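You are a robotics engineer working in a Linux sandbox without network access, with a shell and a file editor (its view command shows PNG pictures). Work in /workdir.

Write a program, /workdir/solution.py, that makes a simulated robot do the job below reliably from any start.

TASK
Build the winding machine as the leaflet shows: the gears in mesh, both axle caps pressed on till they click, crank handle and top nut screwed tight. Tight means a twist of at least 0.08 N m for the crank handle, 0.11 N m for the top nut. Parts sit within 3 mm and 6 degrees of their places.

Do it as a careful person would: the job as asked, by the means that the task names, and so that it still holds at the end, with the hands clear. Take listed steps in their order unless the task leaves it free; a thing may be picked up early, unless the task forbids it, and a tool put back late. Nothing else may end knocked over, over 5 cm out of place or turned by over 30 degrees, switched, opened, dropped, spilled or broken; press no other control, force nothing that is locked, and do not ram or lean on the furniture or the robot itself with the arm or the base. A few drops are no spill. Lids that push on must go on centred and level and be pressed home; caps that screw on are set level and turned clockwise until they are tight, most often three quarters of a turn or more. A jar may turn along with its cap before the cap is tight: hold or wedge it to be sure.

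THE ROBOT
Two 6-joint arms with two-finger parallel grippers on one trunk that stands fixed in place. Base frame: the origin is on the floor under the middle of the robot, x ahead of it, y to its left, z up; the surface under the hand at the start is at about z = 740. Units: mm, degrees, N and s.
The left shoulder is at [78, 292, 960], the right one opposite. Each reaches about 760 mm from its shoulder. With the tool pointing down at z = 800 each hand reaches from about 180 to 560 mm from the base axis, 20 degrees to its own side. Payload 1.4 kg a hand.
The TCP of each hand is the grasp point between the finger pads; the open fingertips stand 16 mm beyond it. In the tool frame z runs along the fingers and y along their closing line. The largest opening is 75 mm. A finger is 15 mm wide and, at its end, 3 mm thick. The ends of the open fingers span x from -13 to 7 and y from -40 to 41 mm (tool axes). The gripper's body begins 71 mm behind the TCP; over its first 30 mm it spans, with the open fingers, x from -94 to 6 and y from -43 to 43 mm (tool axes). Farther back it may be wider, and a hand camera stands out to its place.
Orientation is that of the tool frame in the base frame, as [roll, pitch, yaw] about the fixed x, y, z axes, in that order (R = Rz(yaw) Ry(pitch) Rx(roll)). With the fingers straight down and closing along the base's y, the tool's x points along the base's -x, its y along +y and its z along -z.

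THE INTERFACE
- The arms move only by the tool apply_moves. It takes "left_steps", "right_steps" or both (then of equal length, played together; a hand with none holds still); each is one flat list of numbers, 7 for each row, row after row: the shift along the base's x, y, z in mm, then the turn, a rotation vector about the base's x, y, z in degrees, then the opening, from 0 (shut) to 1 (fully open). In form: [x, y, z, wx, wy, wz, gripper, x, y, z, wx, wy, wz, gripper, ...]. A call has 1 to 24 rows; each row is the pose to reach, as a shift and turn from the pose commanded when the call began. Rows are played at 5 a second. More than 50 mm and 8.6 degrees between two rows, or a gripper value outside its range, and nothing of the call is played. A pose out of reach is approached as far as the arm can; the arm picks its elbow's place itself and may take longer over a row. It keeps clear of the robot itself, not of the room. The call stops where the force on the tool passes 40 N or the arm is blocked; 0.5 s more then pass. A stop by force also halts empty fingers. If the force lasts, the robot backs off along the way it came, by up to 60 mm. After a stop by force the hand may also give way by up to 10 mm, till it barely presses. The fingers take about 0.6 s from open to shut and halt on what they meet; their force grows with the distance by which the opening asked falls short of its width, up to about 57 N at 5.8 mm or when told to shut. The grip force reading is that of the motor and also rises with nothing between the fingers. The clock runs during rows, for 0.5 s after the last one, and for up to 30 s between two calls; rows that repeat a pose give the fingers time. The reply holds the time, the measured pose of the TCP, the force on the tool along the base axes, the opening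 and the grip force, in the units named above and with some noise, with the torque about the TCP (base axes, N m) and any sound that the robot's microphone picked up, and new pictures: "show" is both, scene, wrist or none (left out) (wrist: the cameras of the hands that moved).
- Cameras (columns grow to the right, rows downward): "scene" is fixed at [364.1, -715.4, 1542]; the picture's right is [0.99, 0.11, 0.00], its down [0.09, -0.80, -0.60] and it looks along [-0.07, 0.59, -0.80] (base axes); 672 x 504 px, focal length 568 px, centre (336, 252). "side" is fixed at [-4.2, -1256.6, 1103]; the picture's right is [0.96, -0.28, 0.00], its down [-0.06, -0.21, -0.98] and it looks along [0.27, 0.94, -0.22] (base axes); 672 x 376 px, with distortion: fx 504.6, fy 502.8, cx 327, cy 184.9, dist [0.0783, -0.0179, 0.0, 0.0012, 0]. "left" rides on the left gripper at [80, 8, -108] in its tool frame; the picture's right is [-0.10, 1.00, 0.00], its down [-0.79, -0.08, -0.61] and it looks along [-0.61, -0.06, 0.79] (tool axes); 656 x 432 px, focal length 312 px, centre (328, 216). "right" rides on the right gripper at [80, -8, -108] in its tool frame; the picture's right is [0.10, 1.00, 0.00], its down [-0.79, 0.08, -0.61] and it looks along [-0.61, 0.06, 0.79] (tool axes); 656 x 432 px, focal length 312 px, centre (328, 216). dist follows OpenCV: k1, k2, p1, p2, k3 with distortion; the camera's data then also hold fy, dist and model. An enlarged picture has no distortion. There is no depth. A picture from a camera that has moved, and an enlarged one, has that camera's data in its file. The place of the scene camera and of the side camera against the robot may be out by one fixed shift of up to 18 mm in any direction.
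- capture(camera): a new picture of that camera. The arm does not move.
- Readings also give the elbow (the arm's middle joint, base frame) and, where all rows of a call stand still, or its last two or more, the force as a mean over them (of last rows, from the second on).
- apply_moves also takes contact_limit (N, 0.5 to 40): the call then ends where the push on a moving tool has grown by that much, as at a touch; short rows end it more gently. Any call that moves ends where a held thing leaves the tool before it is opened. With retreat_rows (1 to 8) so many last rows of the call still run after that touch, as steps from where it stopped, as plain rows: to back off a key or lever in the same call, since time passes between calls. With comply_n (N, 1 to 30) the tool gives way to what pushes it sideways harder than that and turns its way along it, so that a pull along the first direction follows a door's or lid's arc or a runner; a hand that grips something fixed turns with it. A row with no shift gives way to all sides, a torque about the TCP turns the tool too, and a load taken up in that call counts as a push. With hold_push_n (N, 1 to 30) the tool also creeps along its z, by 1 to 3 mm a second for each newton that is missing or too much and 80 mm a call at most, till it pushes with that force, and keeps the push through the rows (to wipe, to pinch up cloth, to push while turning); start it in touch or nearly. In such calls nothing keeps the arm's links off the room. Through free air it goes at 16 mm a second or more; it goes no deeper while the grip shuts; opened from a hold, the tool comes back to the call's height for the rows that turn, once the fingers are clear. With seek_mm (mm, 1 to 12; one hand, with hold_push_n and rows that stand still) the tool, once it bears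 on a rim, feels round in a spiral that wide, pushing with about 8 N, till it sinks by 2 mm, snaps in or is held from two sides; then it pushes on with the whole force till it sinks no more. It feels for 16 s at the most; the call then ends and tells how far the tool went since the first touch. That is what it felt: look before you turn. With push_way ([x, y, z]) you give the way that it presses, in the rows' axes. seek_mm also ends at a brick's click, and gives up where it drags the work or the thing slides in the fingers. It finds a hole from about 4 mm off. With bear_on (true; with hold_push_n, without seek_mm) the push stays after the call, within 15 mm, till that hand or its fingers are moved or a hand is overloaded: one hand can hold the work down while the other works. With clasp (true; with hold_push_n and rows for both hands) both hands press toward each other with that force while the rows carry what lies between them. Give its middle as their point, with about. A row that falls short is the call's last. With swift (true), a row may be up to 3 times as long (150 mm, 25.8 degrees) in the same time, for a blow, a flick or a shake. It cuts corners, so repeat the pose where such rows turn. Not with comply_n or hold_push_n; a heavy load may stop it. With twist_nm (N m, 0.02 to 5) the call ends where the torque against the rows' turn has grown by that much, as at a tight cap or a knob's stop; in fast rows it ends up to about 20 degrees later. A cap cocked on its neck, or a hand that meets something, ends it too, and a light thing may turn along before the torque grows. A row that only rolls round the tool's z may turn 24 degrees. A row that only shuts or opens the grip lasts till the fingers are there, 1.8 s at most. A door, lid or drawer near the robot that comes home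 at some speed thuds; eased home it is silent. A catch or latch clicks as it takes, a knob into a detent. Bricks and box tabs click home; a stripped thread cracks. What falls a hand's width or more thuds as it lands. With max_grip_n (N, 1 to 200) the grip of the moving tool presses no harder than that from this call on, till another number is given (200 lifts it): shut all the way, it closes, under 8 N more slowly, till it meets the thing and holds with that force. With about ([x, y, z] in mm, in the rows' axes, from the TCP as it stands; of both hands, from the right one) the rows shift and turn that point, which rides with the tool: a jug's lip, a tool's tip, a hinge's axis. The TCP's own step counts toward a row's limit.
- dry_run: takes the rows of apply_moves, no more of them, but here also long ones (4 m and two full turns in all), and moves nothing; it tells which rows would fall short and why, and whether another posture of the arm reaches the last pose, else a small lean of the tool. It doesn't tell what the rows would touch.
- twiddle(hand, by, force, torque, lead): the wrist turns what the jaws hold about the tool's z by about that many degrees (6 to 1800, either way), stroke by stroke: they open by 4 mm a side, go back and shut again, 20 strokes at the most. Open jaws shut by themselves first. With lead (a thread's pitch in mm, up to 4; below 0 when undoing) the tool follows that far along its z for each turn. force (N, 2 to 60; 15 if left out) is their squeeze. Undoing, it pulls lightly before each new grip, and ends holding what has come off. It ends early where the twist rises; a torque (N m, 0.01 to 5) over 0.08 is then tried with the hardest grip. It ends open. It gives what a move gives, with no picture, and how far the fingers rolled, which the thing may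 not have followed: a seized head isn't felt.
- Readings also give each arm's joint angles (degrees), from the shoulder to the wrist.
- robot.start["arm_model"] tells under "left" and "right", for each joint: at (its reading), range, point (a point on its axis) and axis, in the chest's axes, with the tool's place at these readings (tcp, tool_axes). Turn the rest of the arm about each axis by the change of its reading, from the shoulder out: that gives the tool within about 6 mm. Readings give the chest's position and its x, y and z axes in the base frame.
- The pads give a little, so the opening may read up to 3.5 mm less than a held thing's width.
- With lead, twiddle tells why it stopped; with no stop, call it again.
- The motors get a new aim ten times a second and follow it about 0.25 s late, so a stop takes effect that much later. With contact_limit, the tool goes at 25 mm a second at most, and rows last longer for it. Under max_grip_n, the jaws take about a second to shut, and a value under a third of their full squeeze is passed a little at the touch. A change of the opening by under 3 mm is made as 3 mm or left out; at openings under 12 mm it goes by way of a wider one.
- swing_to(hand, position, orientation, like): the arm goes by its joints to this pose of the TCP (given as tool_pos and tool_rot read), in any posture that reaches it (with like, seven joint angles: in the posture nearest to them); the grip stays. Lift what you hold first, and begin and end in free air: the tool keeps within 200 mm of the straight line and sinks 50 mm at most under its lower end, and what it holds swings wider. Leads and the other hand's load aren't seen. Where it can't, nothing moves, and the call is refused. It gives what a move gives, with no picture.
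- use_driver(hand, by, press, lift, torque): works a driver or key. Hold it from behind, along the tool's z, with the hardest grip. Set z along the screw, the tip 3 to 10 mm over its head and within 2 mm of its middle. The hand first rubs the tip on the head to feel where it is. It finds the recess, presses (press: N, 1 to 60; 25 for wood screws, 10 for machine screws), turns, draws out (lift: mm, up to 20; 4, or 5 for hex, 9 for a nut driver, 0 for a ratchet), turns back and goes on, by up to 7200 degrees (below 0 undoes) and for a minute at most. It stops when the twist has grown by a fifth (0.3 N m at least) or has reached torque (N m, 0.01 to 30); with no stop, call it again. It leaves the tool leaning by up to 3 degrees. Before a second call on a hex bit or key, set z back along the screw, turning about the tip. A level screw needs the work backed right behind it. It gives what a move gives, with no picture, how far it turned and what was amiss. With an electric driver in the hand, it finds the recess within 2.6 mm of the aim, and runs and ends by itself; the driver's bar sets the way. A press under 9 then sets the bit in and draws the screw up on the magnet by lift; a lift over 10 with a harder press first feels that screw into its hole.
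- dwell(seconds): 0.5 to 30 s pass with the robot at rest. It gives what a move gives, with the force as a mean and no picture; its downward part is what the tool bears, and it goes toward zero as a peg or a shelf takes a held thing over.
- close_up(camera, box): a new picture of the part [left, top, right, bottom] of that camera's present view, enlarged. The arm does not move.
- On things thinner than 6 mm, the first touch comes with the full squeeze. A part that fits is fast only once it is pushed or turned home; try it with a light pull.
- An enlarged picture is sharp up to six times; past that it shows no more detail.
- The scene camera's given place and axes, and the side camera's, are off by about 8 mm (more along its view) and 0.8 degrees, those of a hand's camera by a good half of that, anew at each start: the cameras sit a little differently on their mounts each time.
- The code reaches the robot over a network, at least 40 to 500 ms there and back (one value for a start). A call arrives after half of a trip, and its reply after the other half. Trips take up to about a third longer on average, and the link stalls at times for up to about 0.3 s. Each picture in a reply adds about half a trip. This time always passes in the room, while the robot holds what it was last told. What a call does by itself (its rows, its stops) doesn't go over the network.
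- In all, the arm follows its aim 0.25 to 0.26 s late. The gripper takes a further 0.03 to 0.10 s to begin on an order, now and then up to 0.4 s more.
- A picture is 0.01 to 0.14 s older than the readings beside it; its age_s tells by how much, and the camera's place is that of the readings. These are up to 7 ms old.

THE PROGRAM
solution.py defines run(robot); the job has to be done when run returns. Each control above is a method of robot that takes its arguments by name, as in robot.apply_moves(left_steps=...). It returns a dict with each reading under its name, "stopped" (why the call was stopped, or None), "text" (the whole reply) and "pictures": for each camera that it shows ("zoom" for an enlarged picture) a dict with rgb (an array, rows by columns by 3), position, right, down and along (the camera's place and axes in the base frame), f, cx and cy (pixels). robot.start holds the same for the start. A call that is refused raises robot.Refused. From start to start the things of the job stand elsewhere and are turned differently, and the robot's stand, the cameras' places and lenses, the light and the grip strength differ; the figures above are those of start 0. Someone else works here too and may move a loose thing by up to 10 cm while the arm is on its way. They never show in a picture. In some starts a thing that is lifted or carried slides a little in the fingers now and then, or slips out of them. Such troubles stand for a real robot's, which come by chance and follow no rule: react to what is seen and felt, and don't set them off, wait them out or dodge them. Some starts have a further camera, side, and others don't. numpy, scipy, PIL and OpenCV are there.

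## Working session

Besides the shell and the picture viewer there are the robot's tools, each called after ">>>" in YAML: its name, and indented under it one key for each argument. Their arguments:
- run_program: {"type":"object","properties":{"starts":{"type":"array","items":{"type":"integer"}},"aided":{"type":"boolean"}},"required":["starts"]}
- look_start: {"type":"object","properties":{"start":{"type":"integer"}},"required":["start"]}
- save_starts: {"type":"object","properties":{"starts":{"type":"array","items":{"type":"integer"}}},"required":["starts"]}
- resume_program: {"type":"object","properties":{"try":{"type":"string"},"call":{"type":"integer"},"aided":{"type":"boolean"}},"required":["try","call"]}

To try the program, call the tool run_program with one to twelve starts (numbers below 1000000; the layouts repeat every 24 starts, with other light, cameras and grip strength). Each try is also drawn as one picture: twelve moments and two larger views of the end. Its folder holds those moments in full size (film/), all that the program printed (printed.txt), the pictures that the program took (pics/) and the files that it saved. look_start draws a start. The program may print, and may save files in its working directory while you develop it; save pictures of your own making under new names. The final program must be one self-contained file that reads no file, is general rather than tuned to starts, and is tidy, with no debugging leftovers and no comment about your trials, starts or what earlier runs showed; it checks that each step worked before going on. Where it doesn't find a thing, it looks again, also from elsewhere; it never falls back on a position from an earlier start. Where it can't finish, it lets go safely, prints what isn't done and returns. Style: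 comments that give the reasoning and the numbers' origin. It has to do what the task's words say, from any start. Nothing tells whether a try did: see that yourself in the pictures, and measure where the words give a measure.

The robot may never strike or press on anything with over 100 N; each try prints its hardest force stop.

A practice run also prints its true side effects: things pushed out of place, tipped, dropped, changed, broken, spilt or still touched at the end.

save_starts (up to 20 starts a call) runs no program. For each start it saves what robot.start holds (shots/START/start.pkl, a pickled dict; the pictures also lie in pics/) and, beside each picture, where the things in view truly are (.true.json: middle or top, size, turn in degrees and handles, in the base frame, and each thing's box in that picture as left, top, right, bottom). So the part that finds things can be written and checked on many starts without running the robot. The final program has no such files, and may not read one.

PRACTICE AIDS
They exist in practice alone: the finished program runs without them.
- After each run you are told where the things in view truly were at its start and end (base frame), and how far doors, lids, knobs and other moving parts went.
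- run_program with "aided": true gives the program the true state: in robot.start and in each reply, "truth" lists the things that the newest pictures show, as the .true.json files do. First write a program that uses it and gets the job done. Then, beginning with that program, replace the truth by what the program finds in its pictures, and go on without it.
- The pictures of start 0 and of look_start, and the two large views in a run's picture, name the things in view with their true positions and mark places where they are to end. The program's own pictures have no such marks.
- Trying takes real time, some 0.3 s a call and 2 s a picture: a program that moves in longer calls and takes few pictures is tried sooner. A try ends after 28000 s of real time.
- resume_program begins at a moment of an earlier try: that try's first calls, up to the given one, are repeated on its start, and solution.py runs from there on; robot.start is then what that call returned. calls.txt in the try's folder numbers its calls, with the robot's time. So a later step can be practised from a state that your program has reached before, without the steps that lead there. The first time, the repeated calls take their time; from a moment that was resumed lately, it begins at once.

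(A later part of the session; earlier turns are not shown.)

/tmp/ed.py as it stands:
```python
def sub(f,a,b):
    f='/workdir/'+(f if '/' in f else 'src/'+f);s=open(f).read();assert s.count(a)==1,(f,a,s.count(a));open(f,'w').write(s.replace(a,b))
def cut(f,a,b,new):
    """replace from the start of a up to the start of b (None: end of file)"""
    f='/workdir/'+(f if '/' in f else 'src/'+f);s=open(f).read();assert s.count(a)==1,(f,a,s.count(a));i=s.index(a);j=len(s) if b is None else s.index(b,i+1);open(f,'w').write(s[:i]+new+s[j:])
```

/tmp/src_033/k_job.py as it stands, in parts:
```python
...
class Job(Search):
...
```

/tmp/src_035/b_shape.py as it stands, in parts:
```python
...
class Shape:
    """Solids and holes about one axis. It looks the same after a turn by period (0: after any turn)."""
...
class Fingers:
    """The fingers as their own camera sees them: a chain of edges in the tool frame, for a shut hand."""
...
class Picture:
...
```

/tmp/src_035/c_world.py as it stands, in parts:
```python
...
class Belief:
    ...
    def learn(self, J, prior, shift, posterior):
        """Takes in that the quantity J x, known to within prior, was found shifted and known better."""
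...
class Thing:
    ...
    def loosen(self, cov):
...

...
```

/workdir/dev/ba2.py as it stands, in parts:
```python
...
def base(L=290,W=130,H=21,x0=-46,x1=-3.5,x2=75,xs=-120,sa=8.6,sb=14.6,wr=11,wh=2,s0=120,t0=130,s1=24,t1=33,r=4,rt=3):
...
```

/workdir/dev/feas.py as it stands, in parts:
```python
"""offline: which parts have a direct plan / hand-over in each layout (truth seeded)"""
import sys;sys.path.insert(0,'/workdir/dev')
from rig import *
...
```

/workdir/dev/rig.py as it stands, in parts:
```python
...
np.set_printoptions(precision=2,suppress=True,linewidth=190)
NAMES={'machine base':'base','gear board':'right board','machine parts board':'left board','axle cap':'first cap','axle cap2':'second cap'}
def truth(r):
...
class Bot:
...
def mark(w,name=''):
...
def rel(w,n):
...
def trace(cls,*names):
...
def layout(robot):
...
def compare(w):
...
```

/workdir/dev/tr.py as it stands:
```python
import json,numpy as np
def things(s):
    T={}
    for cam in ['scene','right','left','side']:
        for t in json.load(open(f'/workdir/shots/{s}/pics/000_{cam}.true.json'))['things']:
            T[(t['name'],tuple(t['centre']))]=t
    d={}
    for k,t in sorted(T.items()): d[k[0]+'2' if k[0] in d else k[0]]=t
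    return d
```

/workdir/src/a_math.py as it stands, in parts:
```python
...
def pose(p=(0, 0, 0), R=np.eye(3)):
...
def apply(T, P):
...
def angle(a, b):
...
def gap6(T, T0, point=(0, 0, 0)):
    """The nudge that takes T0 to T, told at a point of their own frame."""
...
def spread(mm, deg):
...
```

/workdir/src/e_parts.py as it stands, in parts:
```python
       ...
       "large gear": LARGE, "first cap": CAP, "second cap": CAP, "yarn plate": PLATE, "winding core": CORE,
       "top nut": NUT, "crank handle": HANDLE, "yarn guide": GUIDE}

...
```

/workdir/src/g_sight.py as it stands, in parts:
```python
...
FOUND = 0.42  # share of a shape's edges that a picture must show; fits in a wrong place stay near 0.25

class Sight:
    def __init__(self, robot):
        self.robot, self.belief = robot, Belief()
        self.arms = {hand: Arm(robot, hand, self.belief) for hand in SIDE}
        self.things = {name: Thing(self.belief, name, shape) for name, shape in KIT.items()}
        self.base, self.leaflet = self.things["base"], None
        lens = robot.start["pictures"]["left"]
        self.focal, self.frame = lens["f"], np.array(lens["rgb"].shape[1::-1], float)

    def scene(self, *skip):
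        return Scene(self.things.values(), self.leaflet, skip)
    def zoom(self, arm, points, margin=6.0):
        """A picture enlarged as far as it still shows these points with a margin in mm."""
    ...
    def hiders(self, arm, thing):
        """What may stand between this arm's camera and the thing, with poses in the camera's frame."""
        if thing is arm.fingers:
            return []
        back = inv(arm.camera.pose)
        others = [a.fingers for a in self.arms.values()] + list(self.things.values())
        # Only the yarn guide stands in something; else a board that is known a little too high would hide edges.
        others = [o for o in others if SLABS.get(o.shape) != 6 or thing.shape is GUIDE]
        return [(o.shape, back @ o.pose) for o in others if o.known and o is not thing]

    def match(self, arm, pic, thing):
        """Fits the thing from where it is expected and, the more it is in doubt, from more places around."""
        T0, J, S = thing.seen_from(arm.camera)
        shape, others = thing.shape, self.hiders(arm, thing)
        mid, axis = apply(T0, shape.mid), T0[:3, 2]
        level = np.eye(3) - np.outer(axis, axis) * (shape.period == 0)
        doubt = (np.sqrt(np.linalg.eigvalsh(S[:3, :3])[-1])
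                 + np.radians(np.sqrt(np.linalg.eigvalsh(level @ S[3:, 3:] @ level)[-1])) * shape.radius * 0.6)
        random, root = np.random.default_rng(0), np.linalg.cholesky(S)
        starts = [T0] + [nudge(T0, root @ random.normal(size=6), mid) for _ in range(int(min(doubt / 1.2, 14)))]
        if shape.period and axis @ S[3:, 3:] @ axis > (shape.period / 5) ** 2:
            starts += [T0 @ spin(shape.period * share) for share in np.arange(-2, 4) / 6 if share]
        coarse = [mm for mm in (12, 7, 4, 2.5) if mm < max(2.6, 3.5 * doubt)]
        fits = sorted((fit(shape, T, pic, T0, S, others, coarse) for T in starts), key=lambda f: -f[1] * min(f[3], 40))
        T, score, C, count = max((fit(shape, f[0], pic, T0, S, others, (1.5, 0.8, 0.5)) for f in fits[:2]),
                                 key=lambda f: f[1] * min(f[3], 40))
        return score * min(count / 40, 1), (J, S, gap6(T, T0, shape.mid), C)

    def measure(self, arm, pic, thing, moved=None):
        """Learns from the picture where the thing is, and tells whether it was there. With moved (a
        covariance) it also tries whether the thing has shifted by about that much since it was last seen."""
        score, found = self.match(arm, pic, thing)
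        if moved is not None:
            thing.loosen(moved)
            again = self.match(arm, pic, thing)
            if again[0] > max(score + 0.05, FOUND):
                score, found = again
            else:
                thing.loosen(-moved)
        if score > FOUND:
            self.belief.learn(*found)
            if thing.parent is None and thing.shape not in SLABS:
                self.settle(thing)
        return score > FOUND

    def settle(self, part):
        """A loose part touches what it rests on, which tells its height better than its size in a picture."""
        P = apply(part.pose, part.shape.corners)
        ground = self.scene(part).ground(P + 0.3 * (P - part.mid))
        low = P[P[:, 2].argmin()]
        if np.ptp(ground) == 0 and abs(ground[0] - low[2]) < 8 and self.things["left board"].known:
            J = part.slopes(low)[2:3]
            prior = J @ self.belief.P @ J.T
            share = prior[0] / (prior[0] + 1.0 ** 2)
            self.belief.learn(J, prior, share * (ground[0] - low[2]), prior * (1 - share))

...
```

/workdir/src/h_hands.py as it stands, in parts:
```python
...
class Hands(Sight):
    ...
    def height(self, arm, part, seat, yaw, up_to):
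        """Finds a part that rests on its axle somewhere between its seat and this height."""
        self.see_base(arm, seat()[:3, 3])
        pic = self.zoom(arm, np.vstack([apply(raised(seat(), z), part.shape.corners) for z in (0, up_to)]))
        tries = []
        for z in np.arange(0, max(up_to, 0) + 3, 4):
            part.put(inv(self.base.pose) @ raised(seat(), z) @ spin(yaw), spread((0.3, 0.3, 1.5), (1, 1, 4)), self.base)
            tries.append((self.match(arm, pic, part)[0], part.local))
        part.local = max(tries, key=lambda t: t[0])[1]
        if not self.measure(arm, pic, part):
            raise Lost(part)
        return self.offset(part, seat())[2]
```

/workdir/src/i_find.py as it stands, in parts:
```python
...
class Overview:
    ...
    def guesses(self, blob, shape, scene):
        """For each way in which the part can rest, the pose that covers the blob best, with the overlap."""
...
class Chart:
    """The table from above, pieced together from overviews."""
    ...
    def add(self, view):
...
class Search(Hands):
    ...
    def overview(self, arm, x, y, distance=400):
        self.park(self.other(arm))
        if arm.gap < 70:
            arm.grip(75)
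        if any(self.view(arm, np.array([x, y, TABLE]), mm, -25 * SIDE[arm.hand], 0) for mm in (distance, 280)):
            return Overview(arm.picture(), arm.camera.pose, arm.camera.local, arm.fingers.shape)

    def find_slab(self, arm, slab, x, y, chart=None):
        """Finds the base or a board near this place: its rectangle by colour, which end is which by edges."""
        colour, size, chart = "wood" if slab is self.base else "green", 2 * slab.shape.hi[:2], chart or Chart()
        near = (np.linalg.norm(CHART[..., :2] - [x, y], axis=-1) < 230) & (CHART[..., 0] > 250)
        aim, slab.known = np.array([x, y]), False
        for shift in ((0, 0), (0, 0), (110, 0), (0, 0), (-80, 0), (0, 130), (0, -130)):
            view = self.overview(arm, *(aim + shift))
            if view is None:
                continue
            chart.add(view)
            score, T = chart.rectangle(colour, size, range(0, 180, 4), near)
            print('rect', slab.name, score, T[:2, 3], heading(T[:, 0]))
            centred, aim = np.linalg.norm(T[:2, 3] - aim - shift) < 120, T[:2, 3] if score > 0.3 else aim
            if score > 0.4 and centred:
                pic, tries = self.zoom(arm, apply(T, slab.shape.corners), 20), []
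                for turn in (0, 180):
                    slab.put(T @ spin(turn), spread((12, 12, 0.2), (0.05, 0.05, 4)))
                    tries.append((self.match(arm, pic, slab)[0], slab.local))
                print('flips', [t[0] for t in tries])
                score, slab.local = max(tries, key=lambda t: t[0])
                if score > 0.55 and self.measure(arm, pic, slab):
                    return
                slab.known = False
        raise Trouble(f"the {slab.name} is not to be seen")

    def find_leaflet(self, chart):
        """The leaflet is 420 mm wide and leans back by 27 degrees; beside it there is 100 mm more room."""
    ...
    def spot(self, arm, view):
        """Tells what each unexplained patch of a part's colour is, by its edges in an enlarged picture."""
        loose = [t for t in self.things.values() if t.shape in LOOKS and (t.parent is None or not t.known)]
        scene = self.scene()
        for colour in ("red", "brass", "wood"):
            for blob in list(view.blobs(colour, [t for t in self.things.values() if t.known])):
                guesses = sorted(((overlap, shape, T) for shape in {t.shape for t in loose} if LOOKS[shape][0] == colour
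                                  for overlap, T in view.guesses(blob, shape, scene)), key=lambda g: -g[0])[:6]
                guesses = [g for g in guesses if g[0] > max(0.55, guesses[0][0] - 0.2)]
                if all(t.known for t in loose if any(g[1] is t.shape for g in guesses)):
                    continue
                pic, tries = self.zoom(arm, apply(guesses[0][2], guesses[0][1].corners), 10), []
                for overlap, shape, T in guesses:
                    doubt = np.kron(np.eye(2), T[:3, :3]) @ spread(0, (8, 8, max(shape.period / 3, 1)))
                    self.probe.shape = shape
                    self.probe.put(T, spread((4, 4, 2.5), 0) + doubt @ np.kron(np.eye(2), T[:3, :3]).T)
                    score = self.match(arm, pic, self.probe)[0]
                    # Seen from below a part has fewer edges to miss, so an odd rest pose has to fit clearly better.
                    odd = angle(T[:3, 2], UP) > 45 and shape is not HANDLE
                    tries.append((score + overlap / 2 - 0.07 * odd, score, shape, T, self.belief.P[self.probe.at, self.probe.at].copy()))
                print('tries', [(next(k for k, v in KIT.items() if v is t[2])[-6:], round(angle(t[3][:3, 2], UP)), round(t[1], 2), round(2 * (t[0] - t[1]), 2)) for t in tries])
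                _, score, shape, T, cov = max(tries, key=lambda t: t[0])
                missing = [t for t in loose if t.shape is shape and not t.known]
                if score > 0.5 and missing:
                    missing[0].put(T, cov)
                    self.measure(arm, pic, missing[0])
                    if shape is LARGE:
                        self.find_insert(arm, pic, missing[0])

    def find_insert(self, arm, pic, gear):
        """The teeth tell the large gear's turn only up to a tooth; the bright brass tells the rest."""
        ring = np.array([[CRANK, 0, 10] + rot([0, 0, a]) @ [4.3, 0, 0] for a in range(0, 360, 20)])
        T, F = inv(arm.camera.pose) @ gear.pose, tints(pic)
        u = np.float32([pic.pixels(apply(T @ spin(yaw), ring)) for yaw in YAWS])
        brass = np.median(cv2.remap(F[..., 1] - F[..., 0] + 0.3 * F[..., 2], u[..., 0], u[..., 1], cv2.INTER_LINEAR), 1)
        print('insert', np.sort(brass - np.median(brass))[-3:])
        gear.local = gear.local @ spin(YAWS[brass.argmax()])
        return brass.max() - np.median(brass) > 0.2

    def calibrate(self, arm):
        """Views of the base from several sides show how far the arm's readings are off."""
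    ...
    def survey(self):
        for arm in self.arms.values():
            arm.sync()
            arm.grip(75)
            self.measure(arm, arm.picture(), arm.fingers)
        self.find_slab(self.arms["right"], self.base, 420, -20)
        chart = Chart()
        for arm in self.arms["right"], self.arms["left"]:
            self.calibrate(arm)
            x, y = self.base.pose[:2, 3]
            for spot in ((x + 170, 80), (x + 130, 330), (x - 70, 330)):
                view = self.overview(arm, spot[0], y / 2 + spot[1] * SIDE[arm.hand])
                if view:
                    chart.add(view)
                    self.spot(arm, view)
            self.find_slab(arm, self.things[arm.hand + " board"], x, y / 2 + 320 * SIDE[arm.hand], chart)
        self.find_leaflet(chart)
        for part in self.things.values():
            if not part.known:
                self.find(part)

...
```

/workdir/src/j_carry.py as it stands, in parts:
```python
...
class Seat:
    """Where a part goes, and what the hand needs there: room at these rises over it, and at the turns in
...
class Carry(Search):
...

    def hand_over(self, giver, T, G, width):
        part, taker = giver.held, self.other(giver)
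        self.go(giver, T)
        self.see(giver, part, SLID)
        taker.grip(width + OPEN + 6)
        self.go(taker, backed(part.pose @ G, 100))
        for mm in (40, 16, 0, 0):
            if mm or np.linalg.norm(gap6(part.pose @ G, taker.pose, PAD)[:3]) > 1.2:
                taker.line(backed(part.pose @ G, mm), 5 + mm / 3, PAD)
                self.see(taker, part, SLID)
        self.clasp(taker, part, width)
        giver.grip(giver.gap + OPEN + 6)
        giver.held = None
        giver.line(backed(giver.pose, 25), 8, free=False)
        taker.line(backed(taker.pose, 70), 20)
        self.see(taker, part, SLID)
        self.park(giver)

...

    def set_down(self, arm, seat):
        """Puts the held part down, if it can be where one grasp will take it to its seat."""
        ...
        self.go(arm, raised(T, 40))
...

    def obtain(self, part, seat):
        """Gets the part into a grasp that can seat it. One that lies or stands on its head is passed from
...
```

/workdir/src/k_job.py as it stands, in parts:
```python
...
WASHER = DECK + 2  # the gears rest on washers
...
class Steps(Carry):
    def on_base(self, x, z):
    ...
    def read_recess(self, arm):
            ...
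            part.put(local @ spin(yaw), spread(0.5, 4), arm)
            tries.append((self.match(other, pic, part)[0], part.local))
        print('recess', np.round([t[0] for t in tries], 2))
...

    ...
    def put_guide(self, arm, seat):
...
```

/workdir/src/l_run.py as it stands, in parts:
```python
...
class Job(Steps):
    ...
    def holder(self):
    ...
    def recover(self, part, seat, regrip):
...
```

View /workdir/v/m.jpg

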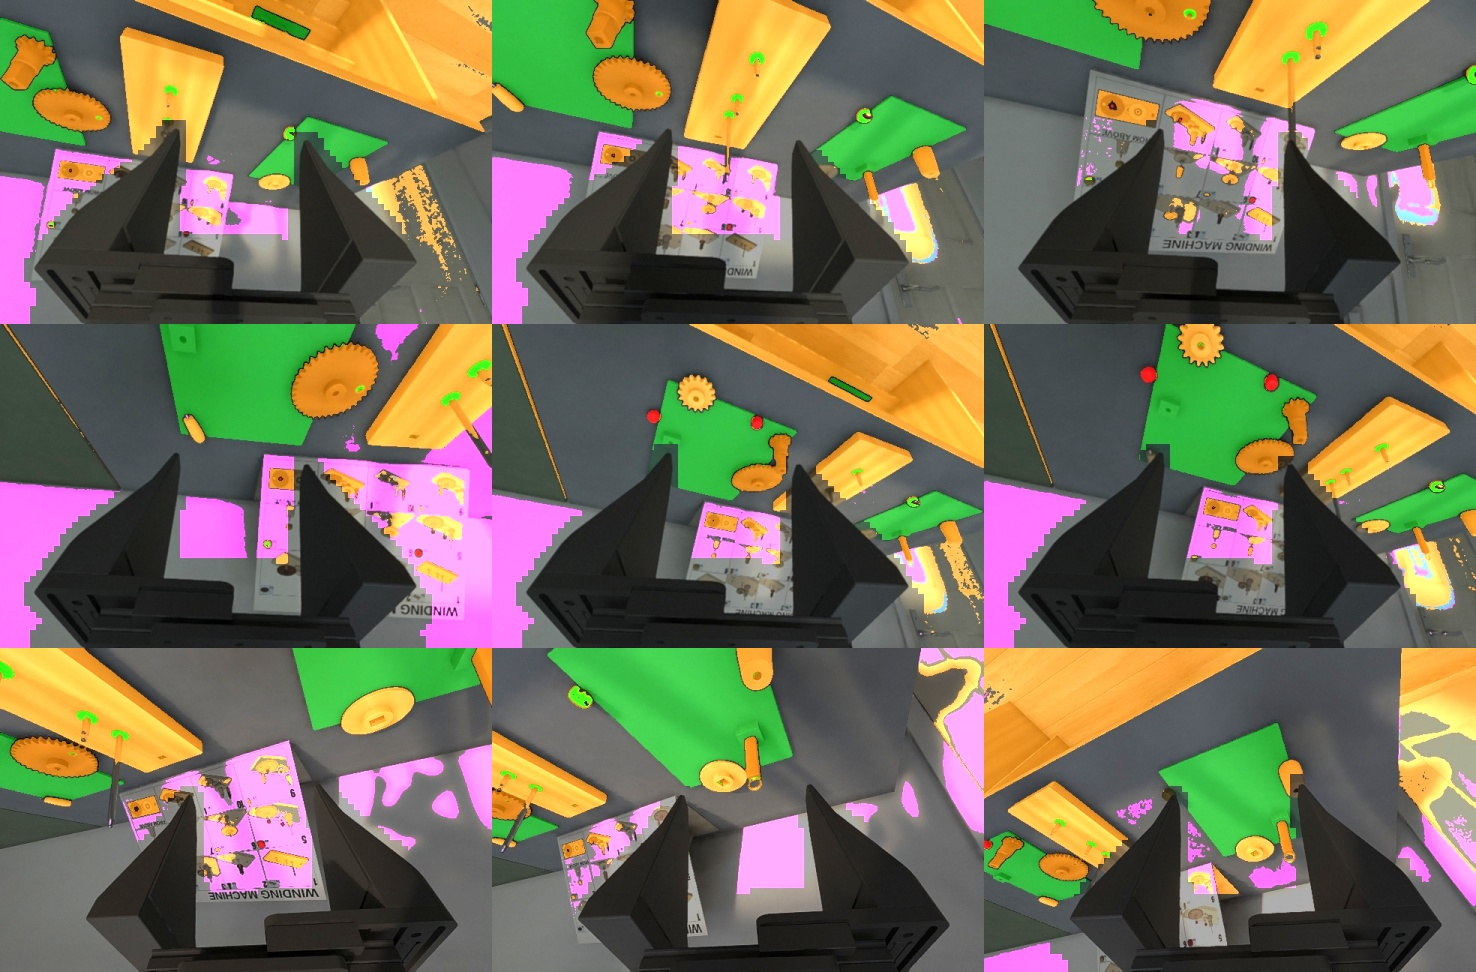

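```bash
cd /workdir; PYTHONPATH=/tmp python3 - <<'E'
from ed import *
sub('g_sight.py',' and self.things["left board"].known:',':')
sub('g_sight.py','P = apply(part.pose, part.shape.corners)\n        ground','P = apply(part.pose, np.vstack([part.shape.corners, [0, 0, 0]]))\n        ground')
sub('g_sight.py',"return score * min(count / 40, 1), (J, S, gap6(T, T0, shape.mid), C)","return Match(score * min(count / 40, 1), count, T, (J, S, gap6(T, T0, shape.mid), C))")
sub('g_sight.py',"\n\nclass Sight:",'''Match = collections.namedtuple("Match", "score edges pose lesson")  # the pose is in the camera's frame


class Sight:''')
cut('g_sight.py',"        score, found = self.match(arm, pic, thing)","    def settle",'''        found = self.match(arm, pic, thing)
        if moved is not None:
            thing.loosen(moved)
            again = self.match(arm, pic, thing)
            if again.score > max(found.score + 0.05, FOUND):
                found = again
            else:
                thing.loosen(-moved)
        if found.score > FOUND:
            self.belief.learn(*found.lesson)
            if thing.parent is None and thing.shape not in SLABS:
                self.settle(thing)
        return found.score > FOUND

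''')
sub('g_sight.py','self.base, self.leaflet = self.things["base"], None','self.base, self.leaflet, self.random = self.things["base"], None, np.random.default_rng(0)')
f='i_find.py'
sub(f,'''        if any(self.view(arm, np.array([x, y, TABLE]), mm, -25 * SIDE[arm.hand], 0) for mm in (distance, 280)):''','''        # A second look at the same place comes from a slightly different side.
        yaw = -25 * SIDE[arm.hand] + self.random.uniform(-25, 25)
        if any(self.view(arm, np.array([x, y, TABLE]), mm, yaw, 0) for mm in (distance, 280)):''')
cut(f,"                    tries.append((self.match(arm, pic, slab)[0], slab.local))","                if score > 0.55 and",'''                    found = self.match(arm, pic, slab)
                    fittings = fit(Shape(*slab.shape.solids[1:]), found.pose, pic, found.pose, spread(0.7, 0.2),
                                   [(slab.shape, found.pose)], (1.5, 0.8))[1]
                    tries.append((found.score + fittings, found.score, slab.local))
                print('flips', [t[:2] for t in tries])
                _, score, slab.local = max(tries, key=lambda t: t[0])
''')
cut(f,"                pic, tries = self.zoom(arm, apply(guesses[0][2]","    def find_insert",'''                pic = self.zoom(arm, apply(guesses[0][2], guesses[0][1].corners), 10)
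                score, shape, T, cov = self.identify(arm, pic, guesses)
                missing = [t for t in loose if t.shape is shape and not t.known]
                if score > 0.5 and missing:
                    missing[0].put(T, cov)
                    self.measure(arm, pic, missing[0])
                    if shape is LARGE:
                        self.find_insert(arm, pic, missing[0])

    def identify(self, arm, pic, guesses):
        """The guess that explains most edges, covers the patch, and needn't sink into the table for it."""
        tries = []
        for overlap, shape, T in guesses:
            turn = np.kron(np.eye(2), T[:3, :3])
            cov = spread((4, 4, 2.5), 0) + turn @ spread(0, (8, 8, max(shape.period / 3, 1))) @ turn.T
            self.probe.shape = shape
            self.probe.put(T, cov)
            found = self.match(arm, pic, self.probe)
            sunk = apply(T, shape.mid)[2] - apply(arm.camera.pose @ found.pose, shape.mid)[2]
            tries.append((found, overlap / 2 - (sunk / 25) ** 2, shape, T, cov))
        most = max(t[0].edges for t in tries) + 1
        print('tries', [(next(k for k, v in KIT.items() if v is t[2])[-6:], round(angle(t[3][:3, 2], UP)), round(t[0].score, 2), t[0].edges, round(2 * t[1], 2)) for t in tries])
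        found, _, shape, T, cov = max(tries, key=lambda t: (t[0].score - FOUND) * t[0].edges / most + t[1])
        return found.score, shape, T, cov

''')
cut(f,"        chart = Chart()\n        for arm in self.arms[\"right\"]","        self.find_leaflet(chart)",'''        chart = Chart()
        for arm in self.arms["right"], self.arms["left"]:
            self.calibrate(arm)
            x, y = self.base.pose[:2, 3]
            self.find_slab(arm, self.things[arm.hand + " board"], x + 20, y / 2 + 320 * SIDE[arm.hand])
        for arm in self.arms.values():
            board = self.things[arm.hand + " board"].mid
            for dx, dy in ((-80, 0), (100, 40), (200, -240)):
                view = self.overview(arm, board[0] + dx, board[1] + dy * SIDE[arm.hand])
                if view:
                    chart.add(view)
                    self.spot(arm, view)
''')
sub(f,"def find_slab(self, arm, slab, x, y, chart=None):","def find_slab(self, arm, slab, x, y):")
sub(f,"2 * slab.shape.hi[:2], chart or Chart()","2 * slab.shape.hi[:2], Chart()")
sub('h_hands.py',"self.match(arm, pic, part)[0]","self.match(arm, pic, part).score")
sub('k_job.py',"self.match(other, pic, part)[0]","self.match(other, pic, part).score")
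E
cat > solution.py <<'E'
import sys;sys.path.insert(0,'/workdir/dev')
from rig import *
trace(Carry,'take','hand_over','set_down','clasp','find')
@guarded
def run(robot):
    w=Job(Bot(robot));s=layout(robot)
    try: w.survey()
    finally: mark(w);compare(w)
    T=w.things;S={x[0]:x[1] for x in w.steps}
    hs=Seat(w.on_base(LARGE_X+38,WASHER+2),(4,20,40),window=(0,-2,-4))
    cap=max((T['first cap'],T['second cap']),key=lambda c:angle(c.pose[:3,2],UP))
    for part,seat in {6:[(T['crank handle'],hs),(cap,S['first cap'])],2:[(T['crank handle'],hs)],10:[(T['yarn guide'],S['yarn guide'])],17:[(T['crank handle'],hs)]}[s]:
        for k in range(3):
            try:
                if k: w.recover(part,seat,False)
                arm=w.holder() or w.obtain(part,seat);print('GOT',arm.hand,arm.gap,part.local);mark(w)
                if part.shape is GUIDE: w.put_guide(arm,seat);rel(w,'yarn guide')
                else: w.set_down(arm,seat)
                mark(w);break
            except Trouble: pass
E
cat > l.sh <<'E'
#!/bin/bash
# compact log: l.sh RUN_START [from-pattern] [width]
d=/workdir/runs/$(printf %03d ${1%_*})_start${1#*_}
sed -n "/${2:-.}/,\$p" $d/log.txt | grep -v "sc 0.[5-9]\|^tries\|^rect\|^flips\|^insert" | grep -v '^    [ ~a-z^]*[~^]' | grep -v 'File "/workdir/dev\|r=f(s\|try: f(robot' | cut -c1-${3:-170}
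E
```

```text
(no output)
```

>>> run_program:
  starts: [6,2,10,17]
  aided: true

```text
start 6: the program ran to its end; ended at 272 s after 136 calls; force stops 0; side effects: gear winder handle is still touched; picture: runs/036_start6/film.png
truly, at the start (base frame, mm): machine base middle [440.0, -132.0, 816.0], turned 62.0 degrees; large gear middle [523.0, -387.0, 757.0], turned -89.0 degrees; idler gear middle [312.0, -357.0, 756.0], turned 165.0 degrees; spindle gear middle [344.0, -459.0, 780.0], turned 138.0 degrees; yarn plate middle [564.0, 129.0, 754.0], turned -115.0 degrees; winding core middle [511.0, 301.0, 774.0], turned -177.0 degrees; yarn guide middle [526.0, 235.0, 801.0], turned 0.0 degrees; axle cap middle [566.0, -559.0, 747.0], turned -73.0 degrees; axle cap middle [426.0, -552.0, 747.0], turned 175.0 degrees; crank handle middle [429.0, -385.0, 755.0], turned 148.0 degrees; top nut middle [418.0, 194.0, 754.0], turned -54.0 degrees; gear board middle [459.0, -424.0, 749.0], turned -89.0 degrees; machine parts board middle [466.0, 175.0, 751.0], turned -90.0 degrees
truly, at the end (base frame, mm): machine base middle [440.0, -132.0, 816.0], turned 62.0 degrees; large gear middle [523.0, -387.0, 757.0], turned -89.0 degrees; idler gear middle [312.0, -357.0, 756.0], turned 165.0 degrees; spindle gear middle [344.0, -459.0, 780.0], turned 138.0 degrees; yarn plate middle [564.0, 129.0, 754.0], turned -115.0 degrees; winding core middle [511.0, 301.0, 774.0], turned -177.0 degrees; yarn guide middle [526.0, 235.0, 801.0], turned 0.0 degrees; axle cap middle [566.0, -559.0, 747.0], turned -73.0 degrees; axle cap middle [426.0, -552.0, 747.0], turned 175.0 degrees; crank handle middle [258.0, 397.0, 972.0], turned 21.0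 degrees; top nut middle [418.0, 194.0, 754.0], turned -54.0 degrees; gear board middle [459.0, -424.0, 749.0], turned -89.0 degrees; machine parts board middle [466.0, 175.0, 751.0], turned -90.0 degrees

start 2: the program ran to its end; ended at 353 s after 155 calls; force stops 0; side effects: gear winder handle is still touched; picture: runs/036_start2/film.png
truly, at the start (base frame, mm): machine base middle [497.0, -49.0, 816.0], turned -70.0 degrees; large gear middle [616.0, -447.0, 757.0], turned 8.0 degrees; idler gear middle [345.0, -453.0, 756.0], turned -36.0 degrees; spindle gear middle [496.0, -259.0, 780.0], turned -12.0 degrees; yarn plate middle [517.0, 214.0, 754.0], turned 28.0 degrees; winding core middle [321.0, 201.0, 774.0], turned 137.0 degrees; yarn guide middle [510.0, 368.0, 801.0], turned 9.0 degrees; axle cap middle [377.0, -366.0, 753.0], turned 149.0 degrees; axle cap middle [361.0, -261.0, 753.0], turned 67.0 degrees; crank handle middle [602.0, -317.0, 755.0], turned 171.0 degrees; top nut middle [600.0, 365.0, 752.0], turned -90.0 degrees; gear board middle [478.0, -345.0, 749.0], turned -93.0 degrees; machine parts board middle [460.0, 300.0, 751.0], turned -81.0 degrees
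truly, at the end (base frame, mm): machine base middle [497.0, -49.0, 816.0], turned -70.0 degrees; large gear middle [616.0, -447.0, 757.0], turned 8.0 degrees; idler gear middle [345.0, -453.0, 756.0], turned -36.0 degrees; spindle gear middle [496.0, -259.0, 780.0], turned -12.0 degrees; yarn plate middle [517.0, 214.0, 754.0], turned 28.0 degrees; winding core middle [321.0, 201.0, 774.0], turned 137.0 degrees; yarn guide middle [510.0, 368.0, 801.0], turned 9.0 degrees; axle cap middle [377.0, -366.0, 753.0], turned 149.0 degrees; axle cap middle [361.0, -261.0, 753.0], turned 67.0 degrees; crank handle middle [266.0, -397.0, 976.0], turned 163.0 degrees; top nut middle [600.0, 365.0, 752.0], turned -90.0 degrees; machine parts board middle [460.0, 300.0, 751.0], turned -81.0 degrees; gear board middle [478.0, -345.0, 749.0], turned -93.0 degrees

start 10: the program ran to its end; ended at 337 s after 155 calls; force stops 0; side effects: none; picture: runs/036_start10/film.png
truly, at the start (base frame, mm): machine base middle [523.0, -115.0, 816.0], turned -178.0 degrees; large gear middle [577.0, -271.0, 757.0], turned 91.0 degrees; idler gear middle [423.0, -453.0, 756.0], turned -78.0 degrees; spindle gear middle [455.0, -293.0, 780.0], turned -153.0 degrees; yarn plate middle [717.0, 207.0, 754.0], turned -165.0 degrees; winding core middle [533.0, 343.0, 776.0], turned -126.0 degrees; yarn guide middle [644.0, 294.0, 801.0], turned -2.0 degrees; axle cap middle [432.0, -351.0, 753.0], turned 162.0 degrees; axle cap middle [496.0, -504.0, 750.0], turned 28.0 degrees; crank handle middle [678.0, -468.0, 755.0], turned -70.0 degrees; top nut middle [488.0, 120.0, 752.0], turned -1.0 degrees; machine parts board middle [582.0, 235.0, 751.0], turned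 -92.0 degrees; gear board middle [566.0, -385.0, 749.0], turned -90.0 degrees
truly, at the end (base frame, mm): machine base middle [523.0, -115.0, 816.0], turned -178.0 degrees; large gear middle [577.0, -271.0, 757.0], turned 91.0 degrees; idler gear middle [423.0, -453.0, 756.0], turned -78.0 degrees; spindle gear middle [455.0, -293.0, 780.0], turned -153.0 degrees; yarn plate middle [717.0, 207.0, 754.0], turned -165.0 degrees; winding core middle [533.0, 343.0, 776.0], turned -126.0 degrees; yarn guide middle [643.0, -110.0, 801.0], turned 3.0 degrees; axle cap middle [432.0, -351.0, 753.0], turned 162.0 degrees; axle cap middle [496.0, -504.0, 750.0], turned 28.0 degrees; crank handle middle [678.0, -468.0, 755.0], turned -70.0 degrees; top nut middle [488.0, 120.0, 752.0], turned -1.0 degrees; machine leaflet middle [832.0, -127.0, 873.0], turned -89.0 degrees; gear board middle [566.0, -385.0, 749.0], turned -90.0 degrees; machine parts board middle [582.0, 235.0, 751.0], turned -92.0 degrees
truly, parts that move: light switch rocker turns from -7 (shut) to 7 (open) degrees: 7 at the start, 7 to 7 on the way, 7 at the end

start 17: the program ran to its end; ended at 357 s after 153 calls; force stops 0; side effects: gear winder handle is still touched; picture: runs/036_start17/film.png
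truly, at the start (base frame, mm): machine base middle [324.0, -83.0, 816.0], turned -178.0 degrees; large gear middle [432.0, -276.0, 757.0], turned -172.0 degrees; idler gear middle [219.0, -287.0, 756.0], turned 175.0 degrees; spindle gear middle [468.0, -455.0, 780.0], turned -44.0 degrees; yarn plate middle [250.0, 193.0, 754.0], turned -81.0 degrees; winding core middle [416.0, 287.0, 776.0], turned -94.0 degrees; yarn guide middle [424.0, 341.0, 801.0], turned 5.0 degrees; axle cap middle [207.0, -421.0, 747.0], turned 43.0 degrees; axle cap middle [365.0, -364.0, 753.0], turned 32.0 degrees; crank handle middle [185.0, -388.0, 749.0], turned 36.0 degrees; top nut middle [471.0, 336.0, 754.0], turned -85.0 degrees; machine parts board middle [369.0, 277.0, 751.0], turned -85.0 degrees; gear board middle [369.0, -371.0, 749.0], turned -89.0 degrees; machine leaflet middle [649.0, -112.0, 873.0], turned -90.0 degrees
truly, at the end (base frame, mm): machine base middle [324.0, -83.0, 816.0], turned -178.0 degrees; large gear middle [432.0, -276.0, 757.0], turned -172.0 degrees; idler gear middle [219.0, -287.0, 756.0], turned 175.0 degrees; spindle gear middle [468.0, -455.0, 780.0], turned -44.0 degrees; yarn plate middle [250.0, 193.0, 754.0], turned -81.0 degrees; winding core middle [416.0, 287.0, 776.0], turned -94.0 degrees; yarn guide middle [424.0, 341.0, 801.0], turned 5.0 degrees; axle cap middle [207.0, -421.0, 747.0], turned 43.0 degrees; axle cap middle [365.0, -364.0, 753.0], turned 32.0 degrees; crank handle middle [283.0, -406.0, 977.0], turned 132.0 degrees; top nut middle [471.0, 336.0, 754.0], turned -85.0 degrees; machine parts board middle [369.0, 277.0, 751.0], turned -85.0 degrees; gear board middle [369.0, -371.0, 749.0], turned -89.0 degrees
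```

```bash
cd /workdir; for s in 6 2 10 17; do echo "--- $s"; ./l.sh 36_$s . 360 | grep -v "^ *\[" | head -40; done; grep -h flips runs/036*/log.txt | cut -c1-150
```

```text
--- 6
leaflet 0.5809288 [ 660. -124.] -3.0000000000000004
== checkpoint 54  t=112 real=142 cpu=53
CMP base 3,-1,-0 t0/0 y-1 | t board 1,-3,-0 t0/0 y-0 | t board 5,1,-1 t0/0 y-1 | le gear 1,-4,-0 t1/0 y-1 | er gear 2,-4,-1 t11/12 y1 | ge gear 1,-6,-0 t1/0 y-0 | rst cap 3,-6,-1 t178/180 | ond cap 2,-5,0 t1/0 | n plate 4,-0,-2 t0/0 y-0 | ng core 5,-2,4 t12/12 | top nut 6,-1,-0 t1/0 |  handle 0,-5,3 t88/88 | n guide 5,0,-0 t1/0 y3 | leaflet [-106.97   -0.69]
 57 find crank handle -> 
 67 clasp right crank handle 17.8 -> 
 70 take right crank handle 17.8 -> 1.00
 85 clasp left crank handle 20.6 -> 
 90 hand_over right 20.6 -> 
GOT left 19.2 [[-0.72 -0.6  -0.34 15.58]
== checkpoint 90  t=191 real=236 cpu=78
TROUBLE 90 there is no free spot for the crank handle ['set_down:179', 'resting:175']
GOT left 19.2 [[-0.72 -0.6  -0.34 15.53]
== checkpoint 103  t=217 real=266 cpu=83
TROUBLE 103 there is no free spot for the crank handle ['set_down:179', 'resting:175']
GOT left 19.2 [[-0.72 -0.6  -0.35 15.51]
== checkpoint 113  t=235 real=290 cpu=88
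TROUBLE 113 there is no free spot for the crank handle ['set_down:179', 'resting:175']
GOT left 19.2 [[  -1.      0.      0.02  569.89]
== checkpoint 113  t=235 real=290 cpu=88
TROUBLE 113 there is no free spot for the crank handle ['set_down:179', 'resting:175']
   119 l irst cap f1870 sc 0.00 0.00 d [0. 0. 0. 0. 0. 0.] FAILED
   120 l irst cap f1870 sc 0.00 0.00 d [0. 0. 0. 0. 0. 0.] FAILED
TROUBLE 125 there is no free spot for the crank handle ['recover:61', 'set_down:179', 'resting:175']
   131 l irst cap f1870 sc 0.00 0.00 d [0. 0. 0. 0. 0. 0.] FAILED
   132 l irst cap f1870 sc 0.00 0.00 d [0. 0. 0. 0. 0. 0.] FAILED
TROUBLE 136 there is no free spot for the crank handle ['recover:61', 'set_down:179', 'resting:175']
--- 2
leaflet 0.58086157 [660. -32.] 0.0
 65 find winding core -> 
== checkpoint 65  t=142 real=187 cpu=67
CMP base 1,-0,-0 t0/0 y0 | t board 1,-2,-0 t0/0 y1 | t board -0,-0,-1 t0/0 y1 | le gear 1,-2,-2 t0/0 y0 | er gear 2,-4,0 t12/12 y-0 | ge gear 0,-2,-2 t6/6 y1 | rst cap 0,-4,0 t1/0 | ond cap 2,-3,-0 t1/0 | n plate 4,-1,-0 t0/0 y0 | ng core 1,0,2 t14/14 | top nut 5,0,-2 t21/21 |  handle -3,-1,3 t88/88 | n guide -270,-29,-6 t1/0 y82 | leaflet [-101.   -2.]
 69 find crank handle -> 
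 81 clasp right crank handle 60.0 -> 
 84 take right crank handle 60.0 -> 1.00
 95 set_down right -> 
 100 find crank handle -> 
 111 clasp left crank handle 17.8 -> 
 114 take left crank handle 17.8 -> 1.00
   121 r k handle f1219 sc 0.32 0.78 d [-3.7  6.9 -4.2 -0.1 -0.5 -0.6] 0.3s
 128 clasp right crank handle 20.6 -> 
 133 hand_over left 20.6 -> 
GOT right 19.1 [[ 0.33  0.93 -0.15  6.16]
== checkpoint 133  t=305 real=356 cpu=109
TROUBLE 133 there is no free spot for the crank handle ['set_down:179', 'resting:175']
GOT right 19.1 [[ 0.33  0.93 -0.15  6.16]
== checkpoint 145  t=333 real=384 cpu=114
TROUBLE 145 there is no free spot for the crank handle ['set_down:179', 'resting:175']
GOT right 19.1 [[ 0.34  0.93 -0.15  6.18]
== checkpoint 155  t=353 real=406 cpu=119
TROUBLE 155 there is no free spot for the crank handle ['set_down:179', 'resting:175']
--- 10
leaflet 0.4772418 [ 744. -100.] 3.0000000000000004
 61 find spindle gear -> 
 67 find winding core -> 
== checkpoint 67  t=156 real=180 cpu=60
CMP base 0,-1,-0 t0/0 y0 | t board 0,-2,-0 t0/0 y0 | t board -1,3,-1 t0/0 y0 | le gear 0,-2,-3 t0/0 y-1 | er gear -2,-4,1 t13/13 y0 | ge gear -2,-4,-4 t6/6 y-1 | rst cap -1,-4,-2 t0/0 | ond cap -1,-4,-2 t23/24 | n plate 0,3,-4 t0/0 y-1 | ng core -1,1,4 t0/0 | top nut 2,1,0 t22/22 |  handle -9,-4,3 t89/88 | n guide -1,3,-1 t1/0 y1 | leaflet [-112.97   25.69]
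 70 find yarn guide -> 
 83 clasp left yarn guide 18.0 -> 
 86 take left yarn guide 18.0 -> 1.00
 95 set_down left -> 
 99 find yarn guide -> 
 111 clasp right yarn guide 18.0 -> 
 114 take right yarn guide 18.0 -> 1.00
GOT right 20.5 [[-0.77  0.   -0.64 52.28]
== checkpoint 114  t=262 real=265 cpu=75
   117 r base     f312 sc 0.38 0.47 d [ 1.3 -1.3 -5.2  0.   0.2 -0. ] 1.1s
   TRUE yarn guide: in base [-120.1    -0.81] foot -14.0 top 95.0 yaw -179.0 tilt 0 base [523.0, -115.0] -178.0 0
== checkpoint 155  t=334 real=355 cpu=94
--- 17
leaflet 0.5439914 [ 572. -112.] 0.0
 68 find yarn plate -> 
 72 find crank handle -> 
== checkpoint 72  t=167 real=213 cpu=78
CMP base 4,5,-0 t0/0 y-0 | t board 2,1,-0 t0/0 y-1 | t board 4,5,-1 t0/0 y-1 | le gear 0,2,-1 t1/0 y-0 | er gear 4,2,-1 t10/10 y0 | ge gear 4,1,-0 t1/0 y0 | rst cap 4,1,-0 t1/0 | ond cap 3,2,0 t0/0 | n plate 5,5,-2 t0/0 y0 | ng core 2,6,1 t1/0 | top nut 6,7,-0 t0/0 |  handle 2,1,4 t88/87 | n guide -14,-508,-32 t90/0 y87 | leaflet [-102.    0.]
 79 find crank handle -> 
 91 clasp right crank handle 17.8 -> 
   94 r k handle f874 sc 0.41 0.68 d [ 0.4 -3.4 -0.1  1.6 -0.3  1.2] 0.3s
 94 take right crank handle 17.8 -> 1.00
 106 set_down right -> 
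 113 find crank handle -> 
 128 clasp right crank handle 20.6 -> 
 131 take right crank handle 20.6 -> 1.00
GOT right 19.1 [[ -0.64  -0.02   0.77 -35.16]
== checkpoint 131  t=305 real=327 cpu=94
TROUBLE 131 there is no free spot for the crank handle ['set_down:179', 'resting:175']
GOT right 19.1 [[ -0.64  -0.02   0.77 -35.1 ]
== checkpoint 143  t=335 real=359 cpu=99
TROUBLE 143 there is no free spot for the crank handle ['set_down:179', 'resting:175']
GOT right 19.1 [[ -0.64  -0.02   0.77 -35.09]
== checkpoint 153  t=357 real=381 cpu=104
TROUBLE 153 there is no free spot for the crank handle ['set_down:179', 'resting:175']
flips [(0.5686605644583321, 0.3708215519931852), (1.547351134623323, 0.7825248170102337)]
flips [(0.7915161112932947, 0.5791503345465993), (0.9765667267710374, 0.5957509761152856)]
flips [(0.7647502376755277, 0.7265360160326919), (1.1064354993701564, 0.7473856293211055)]
flips [(0.5625436190395632, 0.33765697530866456), (0.4603743881972414, 0.25450957373140415)]
flips [(0.6634580426049337, 0.3619794746691178), (1.51833577068268, 0.7861027625092527)]
flips [(0.899397643722417, 0.6874329823819076), (1.1555352569638044, 0.7054240400823117)]
flips [(0.7130047464139555, 0.6714099417026036), (0.9202553811998807, 0.6880243469962726)]
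flips [(0.4987107810353145, 0.3848758919896735), (1.62380732499566, 0.7955057335471765)]
flips [(0.5232748293226939, 0.39179417478628825), (1.6117238010720758, 0.7968096641458072)]
flips [(0.793727271279552, 0.49276478151781566), (1.6327090233405595, 0.8212907602624893)]
flips [(0.8717880955657454, 0.6359027783259209), (1.162294203921391, 0.6436638946992881)]
flips [(0.7426542584070384, 0.6669104921314982), (0.9500441378795801, 0.6878496618733108)]
flips [(0.6597253726089152, 0.47138367788653146), (1.6355607111821848, 0.8359835874389847)]
flips [(0.7807731726661967, 0.45896658387371453), (1.6140085699377744, 0.8333252525281833)]
flips [(1.631099779459241, 0.8250297025993131), (0.5670397168780179, 0.41359989678681613)]
flips [(1.010780829537491, 0.739261986852396), (1.2855411674248574, 0.7475974119087929)]
flips [(0.7085902006224845, 0.6929575552590432), (0.9114887615387383, 0.7045528544537994)]
flips [(1.5738719400462289, 0.7845644999565227), (0.635827553154114, 0.45704762491044587)]
flips [(1.6644872136291013, 0.8400982980794067), (0.6288442192224316, 0.4911808423973221)]
flips [(1.5723776984818665, 0.7799922891296044), (0.5974324916133068, 0.44649763910197027)]
flips [(1.6609889000229918, 0.8423046515162168), (0.6363507953517715, 0.4975166180926214)]
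```

```bash
cd /workdir; grep -h "tries" runs/036_start{2,17}/log.txt | grep guide | cut -c1-230; cat > dev/scale.py <<'E'
import sys,glob;sys.path.insert(0,'/workdir/dev')
from feas import *
res=collections.defaultdict(list)
for f in sum((sorted(glob.glob(f'/workdir/runs/{a}*/log.pkl')) for a in sys.argv[1:]),[]):
    tr={NAMES.get(k,k):v for k,v in things(int(f.split('start')[1].split('/')[0])%24).items()}
    for l in pickle.load(open(f,'rb')):
        n=l['name']
        if n not in KIT or not l['ok'] or l['held'] or l['score']<.6: continue
        sh=KIT[n];m=apply(l['W'],sh.mid)
        c=min([tr[k] for k in tr if k==n or ('cap' in k and 'cap' in n)],key=lambda t:np.linalg.norm(m-t['centre']))
        if np.linalg.norm((m-c['centre'])[:2])>12: continue
        pic=Picture(dict(rgb=cv2.imdecode(l['jpg'],1),f=l['f'],cx=l['c'][0]+.5,cy=l['c'][1]+.5))
        fg=Fingers();fg.gap=l['gap']
        T,sc,_,_=fit(sh,l['T'],pic,l['T'],spread(10,3),[(fg,l['tool'])],(2.5,1.5,.8,.5,.5))
        H={BASE:151,HANDLE:60,CAP:14,NUT:17,GUIDE:109,PLATE:16,CORE:60,LEFT_BOARD:22}.get(sh,sh.hi[2])
        z=apply(l['cam']@T,[0,0,H/2])[2];cz=l['cam'][2,3]
        res[n.split()[-1] if 'cap' in n or 'board' in n else n].append((np.linalg.norm(T[:3,3]),100*((cz-z)/(cz-c['centre'][2])-1)))
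for n,r in res.items():
    r=np.array(r);print(f'{n:14s}',*[f'{a}-{b}: n{k.sum()} {np.median(r[k,1]):+.1f}% sd{np.std(r[k,1]):.1f} |' for a,b in ((0,190),(190,330),(330,600)) for k in [(r[:,0]>a)&(r[:,0]<=b)] if k.any()])
E
python3 dev/scale.py 035 036
```

```text
tries [(' guide', 0, 0.54, 254, np.float64(0.63))]
tries [('g core', 94, 0.31, 294, np.float64(0.76)), ('e gear', 100, 0.32, 423, np.float64(0.57)), ('r gear', 10, 0.27, 441, np.float64(0.7)), (' guide', 90, 0.31, 203, np.float64(0.58)), ('r gear', 0, 0.27, 465, np.float64(0.57)),
tries [('handle', 96, 0.83, 106, np.float64(0.72)), ('handle', 84, 0.41, 122, np.float64(0.77)), (' guide', 90, 0.25, 148, np.float64(0.68)), ('r gear', 10, 0.14, 298, np.float64(0.6))]
tries [(' guide', 0, 0.93, 177, np.float64(0.78)), (' guide', 90, 0.46, 158, np.float64(0.73)), ('handle', 0, 0.42, 106, np.float64(0.7)), ('g core', 94, 0.3, 286, np.float64(0.63)), ('handle', 96, 0.39, 91, np.float64(0.63)), ('e
tries [('handle', 84, 0.78, 166, np.float64(0.8)), ('handle', 96, 0.44, 144, np.float64(0.83)), (' guide', 90, 0.29, 204, np.float64(0.71)), (' guide', 0, 0.36, 248, np.float64(0.7))]
tries [('e gear', 100, 0.33, 328, np.float64(0.62)), ('g core', 94, 0.29, 257, np.float64(0.65)), ('r gear', 180, 0.32, 187, np.float64(0.65)), ('r gear', 10, 0.25, 269, np.float64(0.65)), ('r gear', 0, 0.24, 277, np.float64(0.63)
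tries [(' guide', 90, 0.61, 262, np.float64(0.55)), ('handle', 96, 0.19, 124, np.float64(0.54))]
tries [('handle', 84, 0.8, 235, np.float64(0.79)), ('handle', 96, 0.39, 222, np.float64(0.83)), (' guide', 0, 0.28, 292, np.float64(0.72))]
tries [('handle', 84, 0.68, 229, np.float64(0.77)), ('handle', 96, 0.68, 229, np.float64(0.82)), (' guide', 90, 0.3, 155, np.float64(0.66))]
tries [('handle', 84, 0.78, 164, np.float64(0.86)), ('handle', 96, 0.41, 144, np.float64(0.86)), (' guide', 0, 0.3, 340, np.float64(0.71))]
base           0-190: n9 +1.1% sd0.3 | 330-600: n76 +0.3% sd0.2 |
crank handle   0-190: n9 -1.0% sd0.4 | 190-330: n8 -1.4% sd0.5 | 330-600: n6 -1.4% sd0.5 |
large gear     330-600: n8 +1.2% sd0.6 |
cap            330-600: n16 +0.6% sd0.5 |
idler gear     330-600: n7 +0.4% sd1.3 |
board          330-600: n15 +0.3% sd0.2 |
yarn plate     330-600: n7 +1.0% sd0.7 |
top nut        330-600: n6 +0.4% sd1.1 |
yarn guide     190-330: n5 +1.3% sd0.4 | 330-600: n5 +1.5% sd0.9 |
spindle gear   330-600: n7 +0.7% sd0.8 |
winding core   330-600: n3 -0.5% sd0.6 |
```

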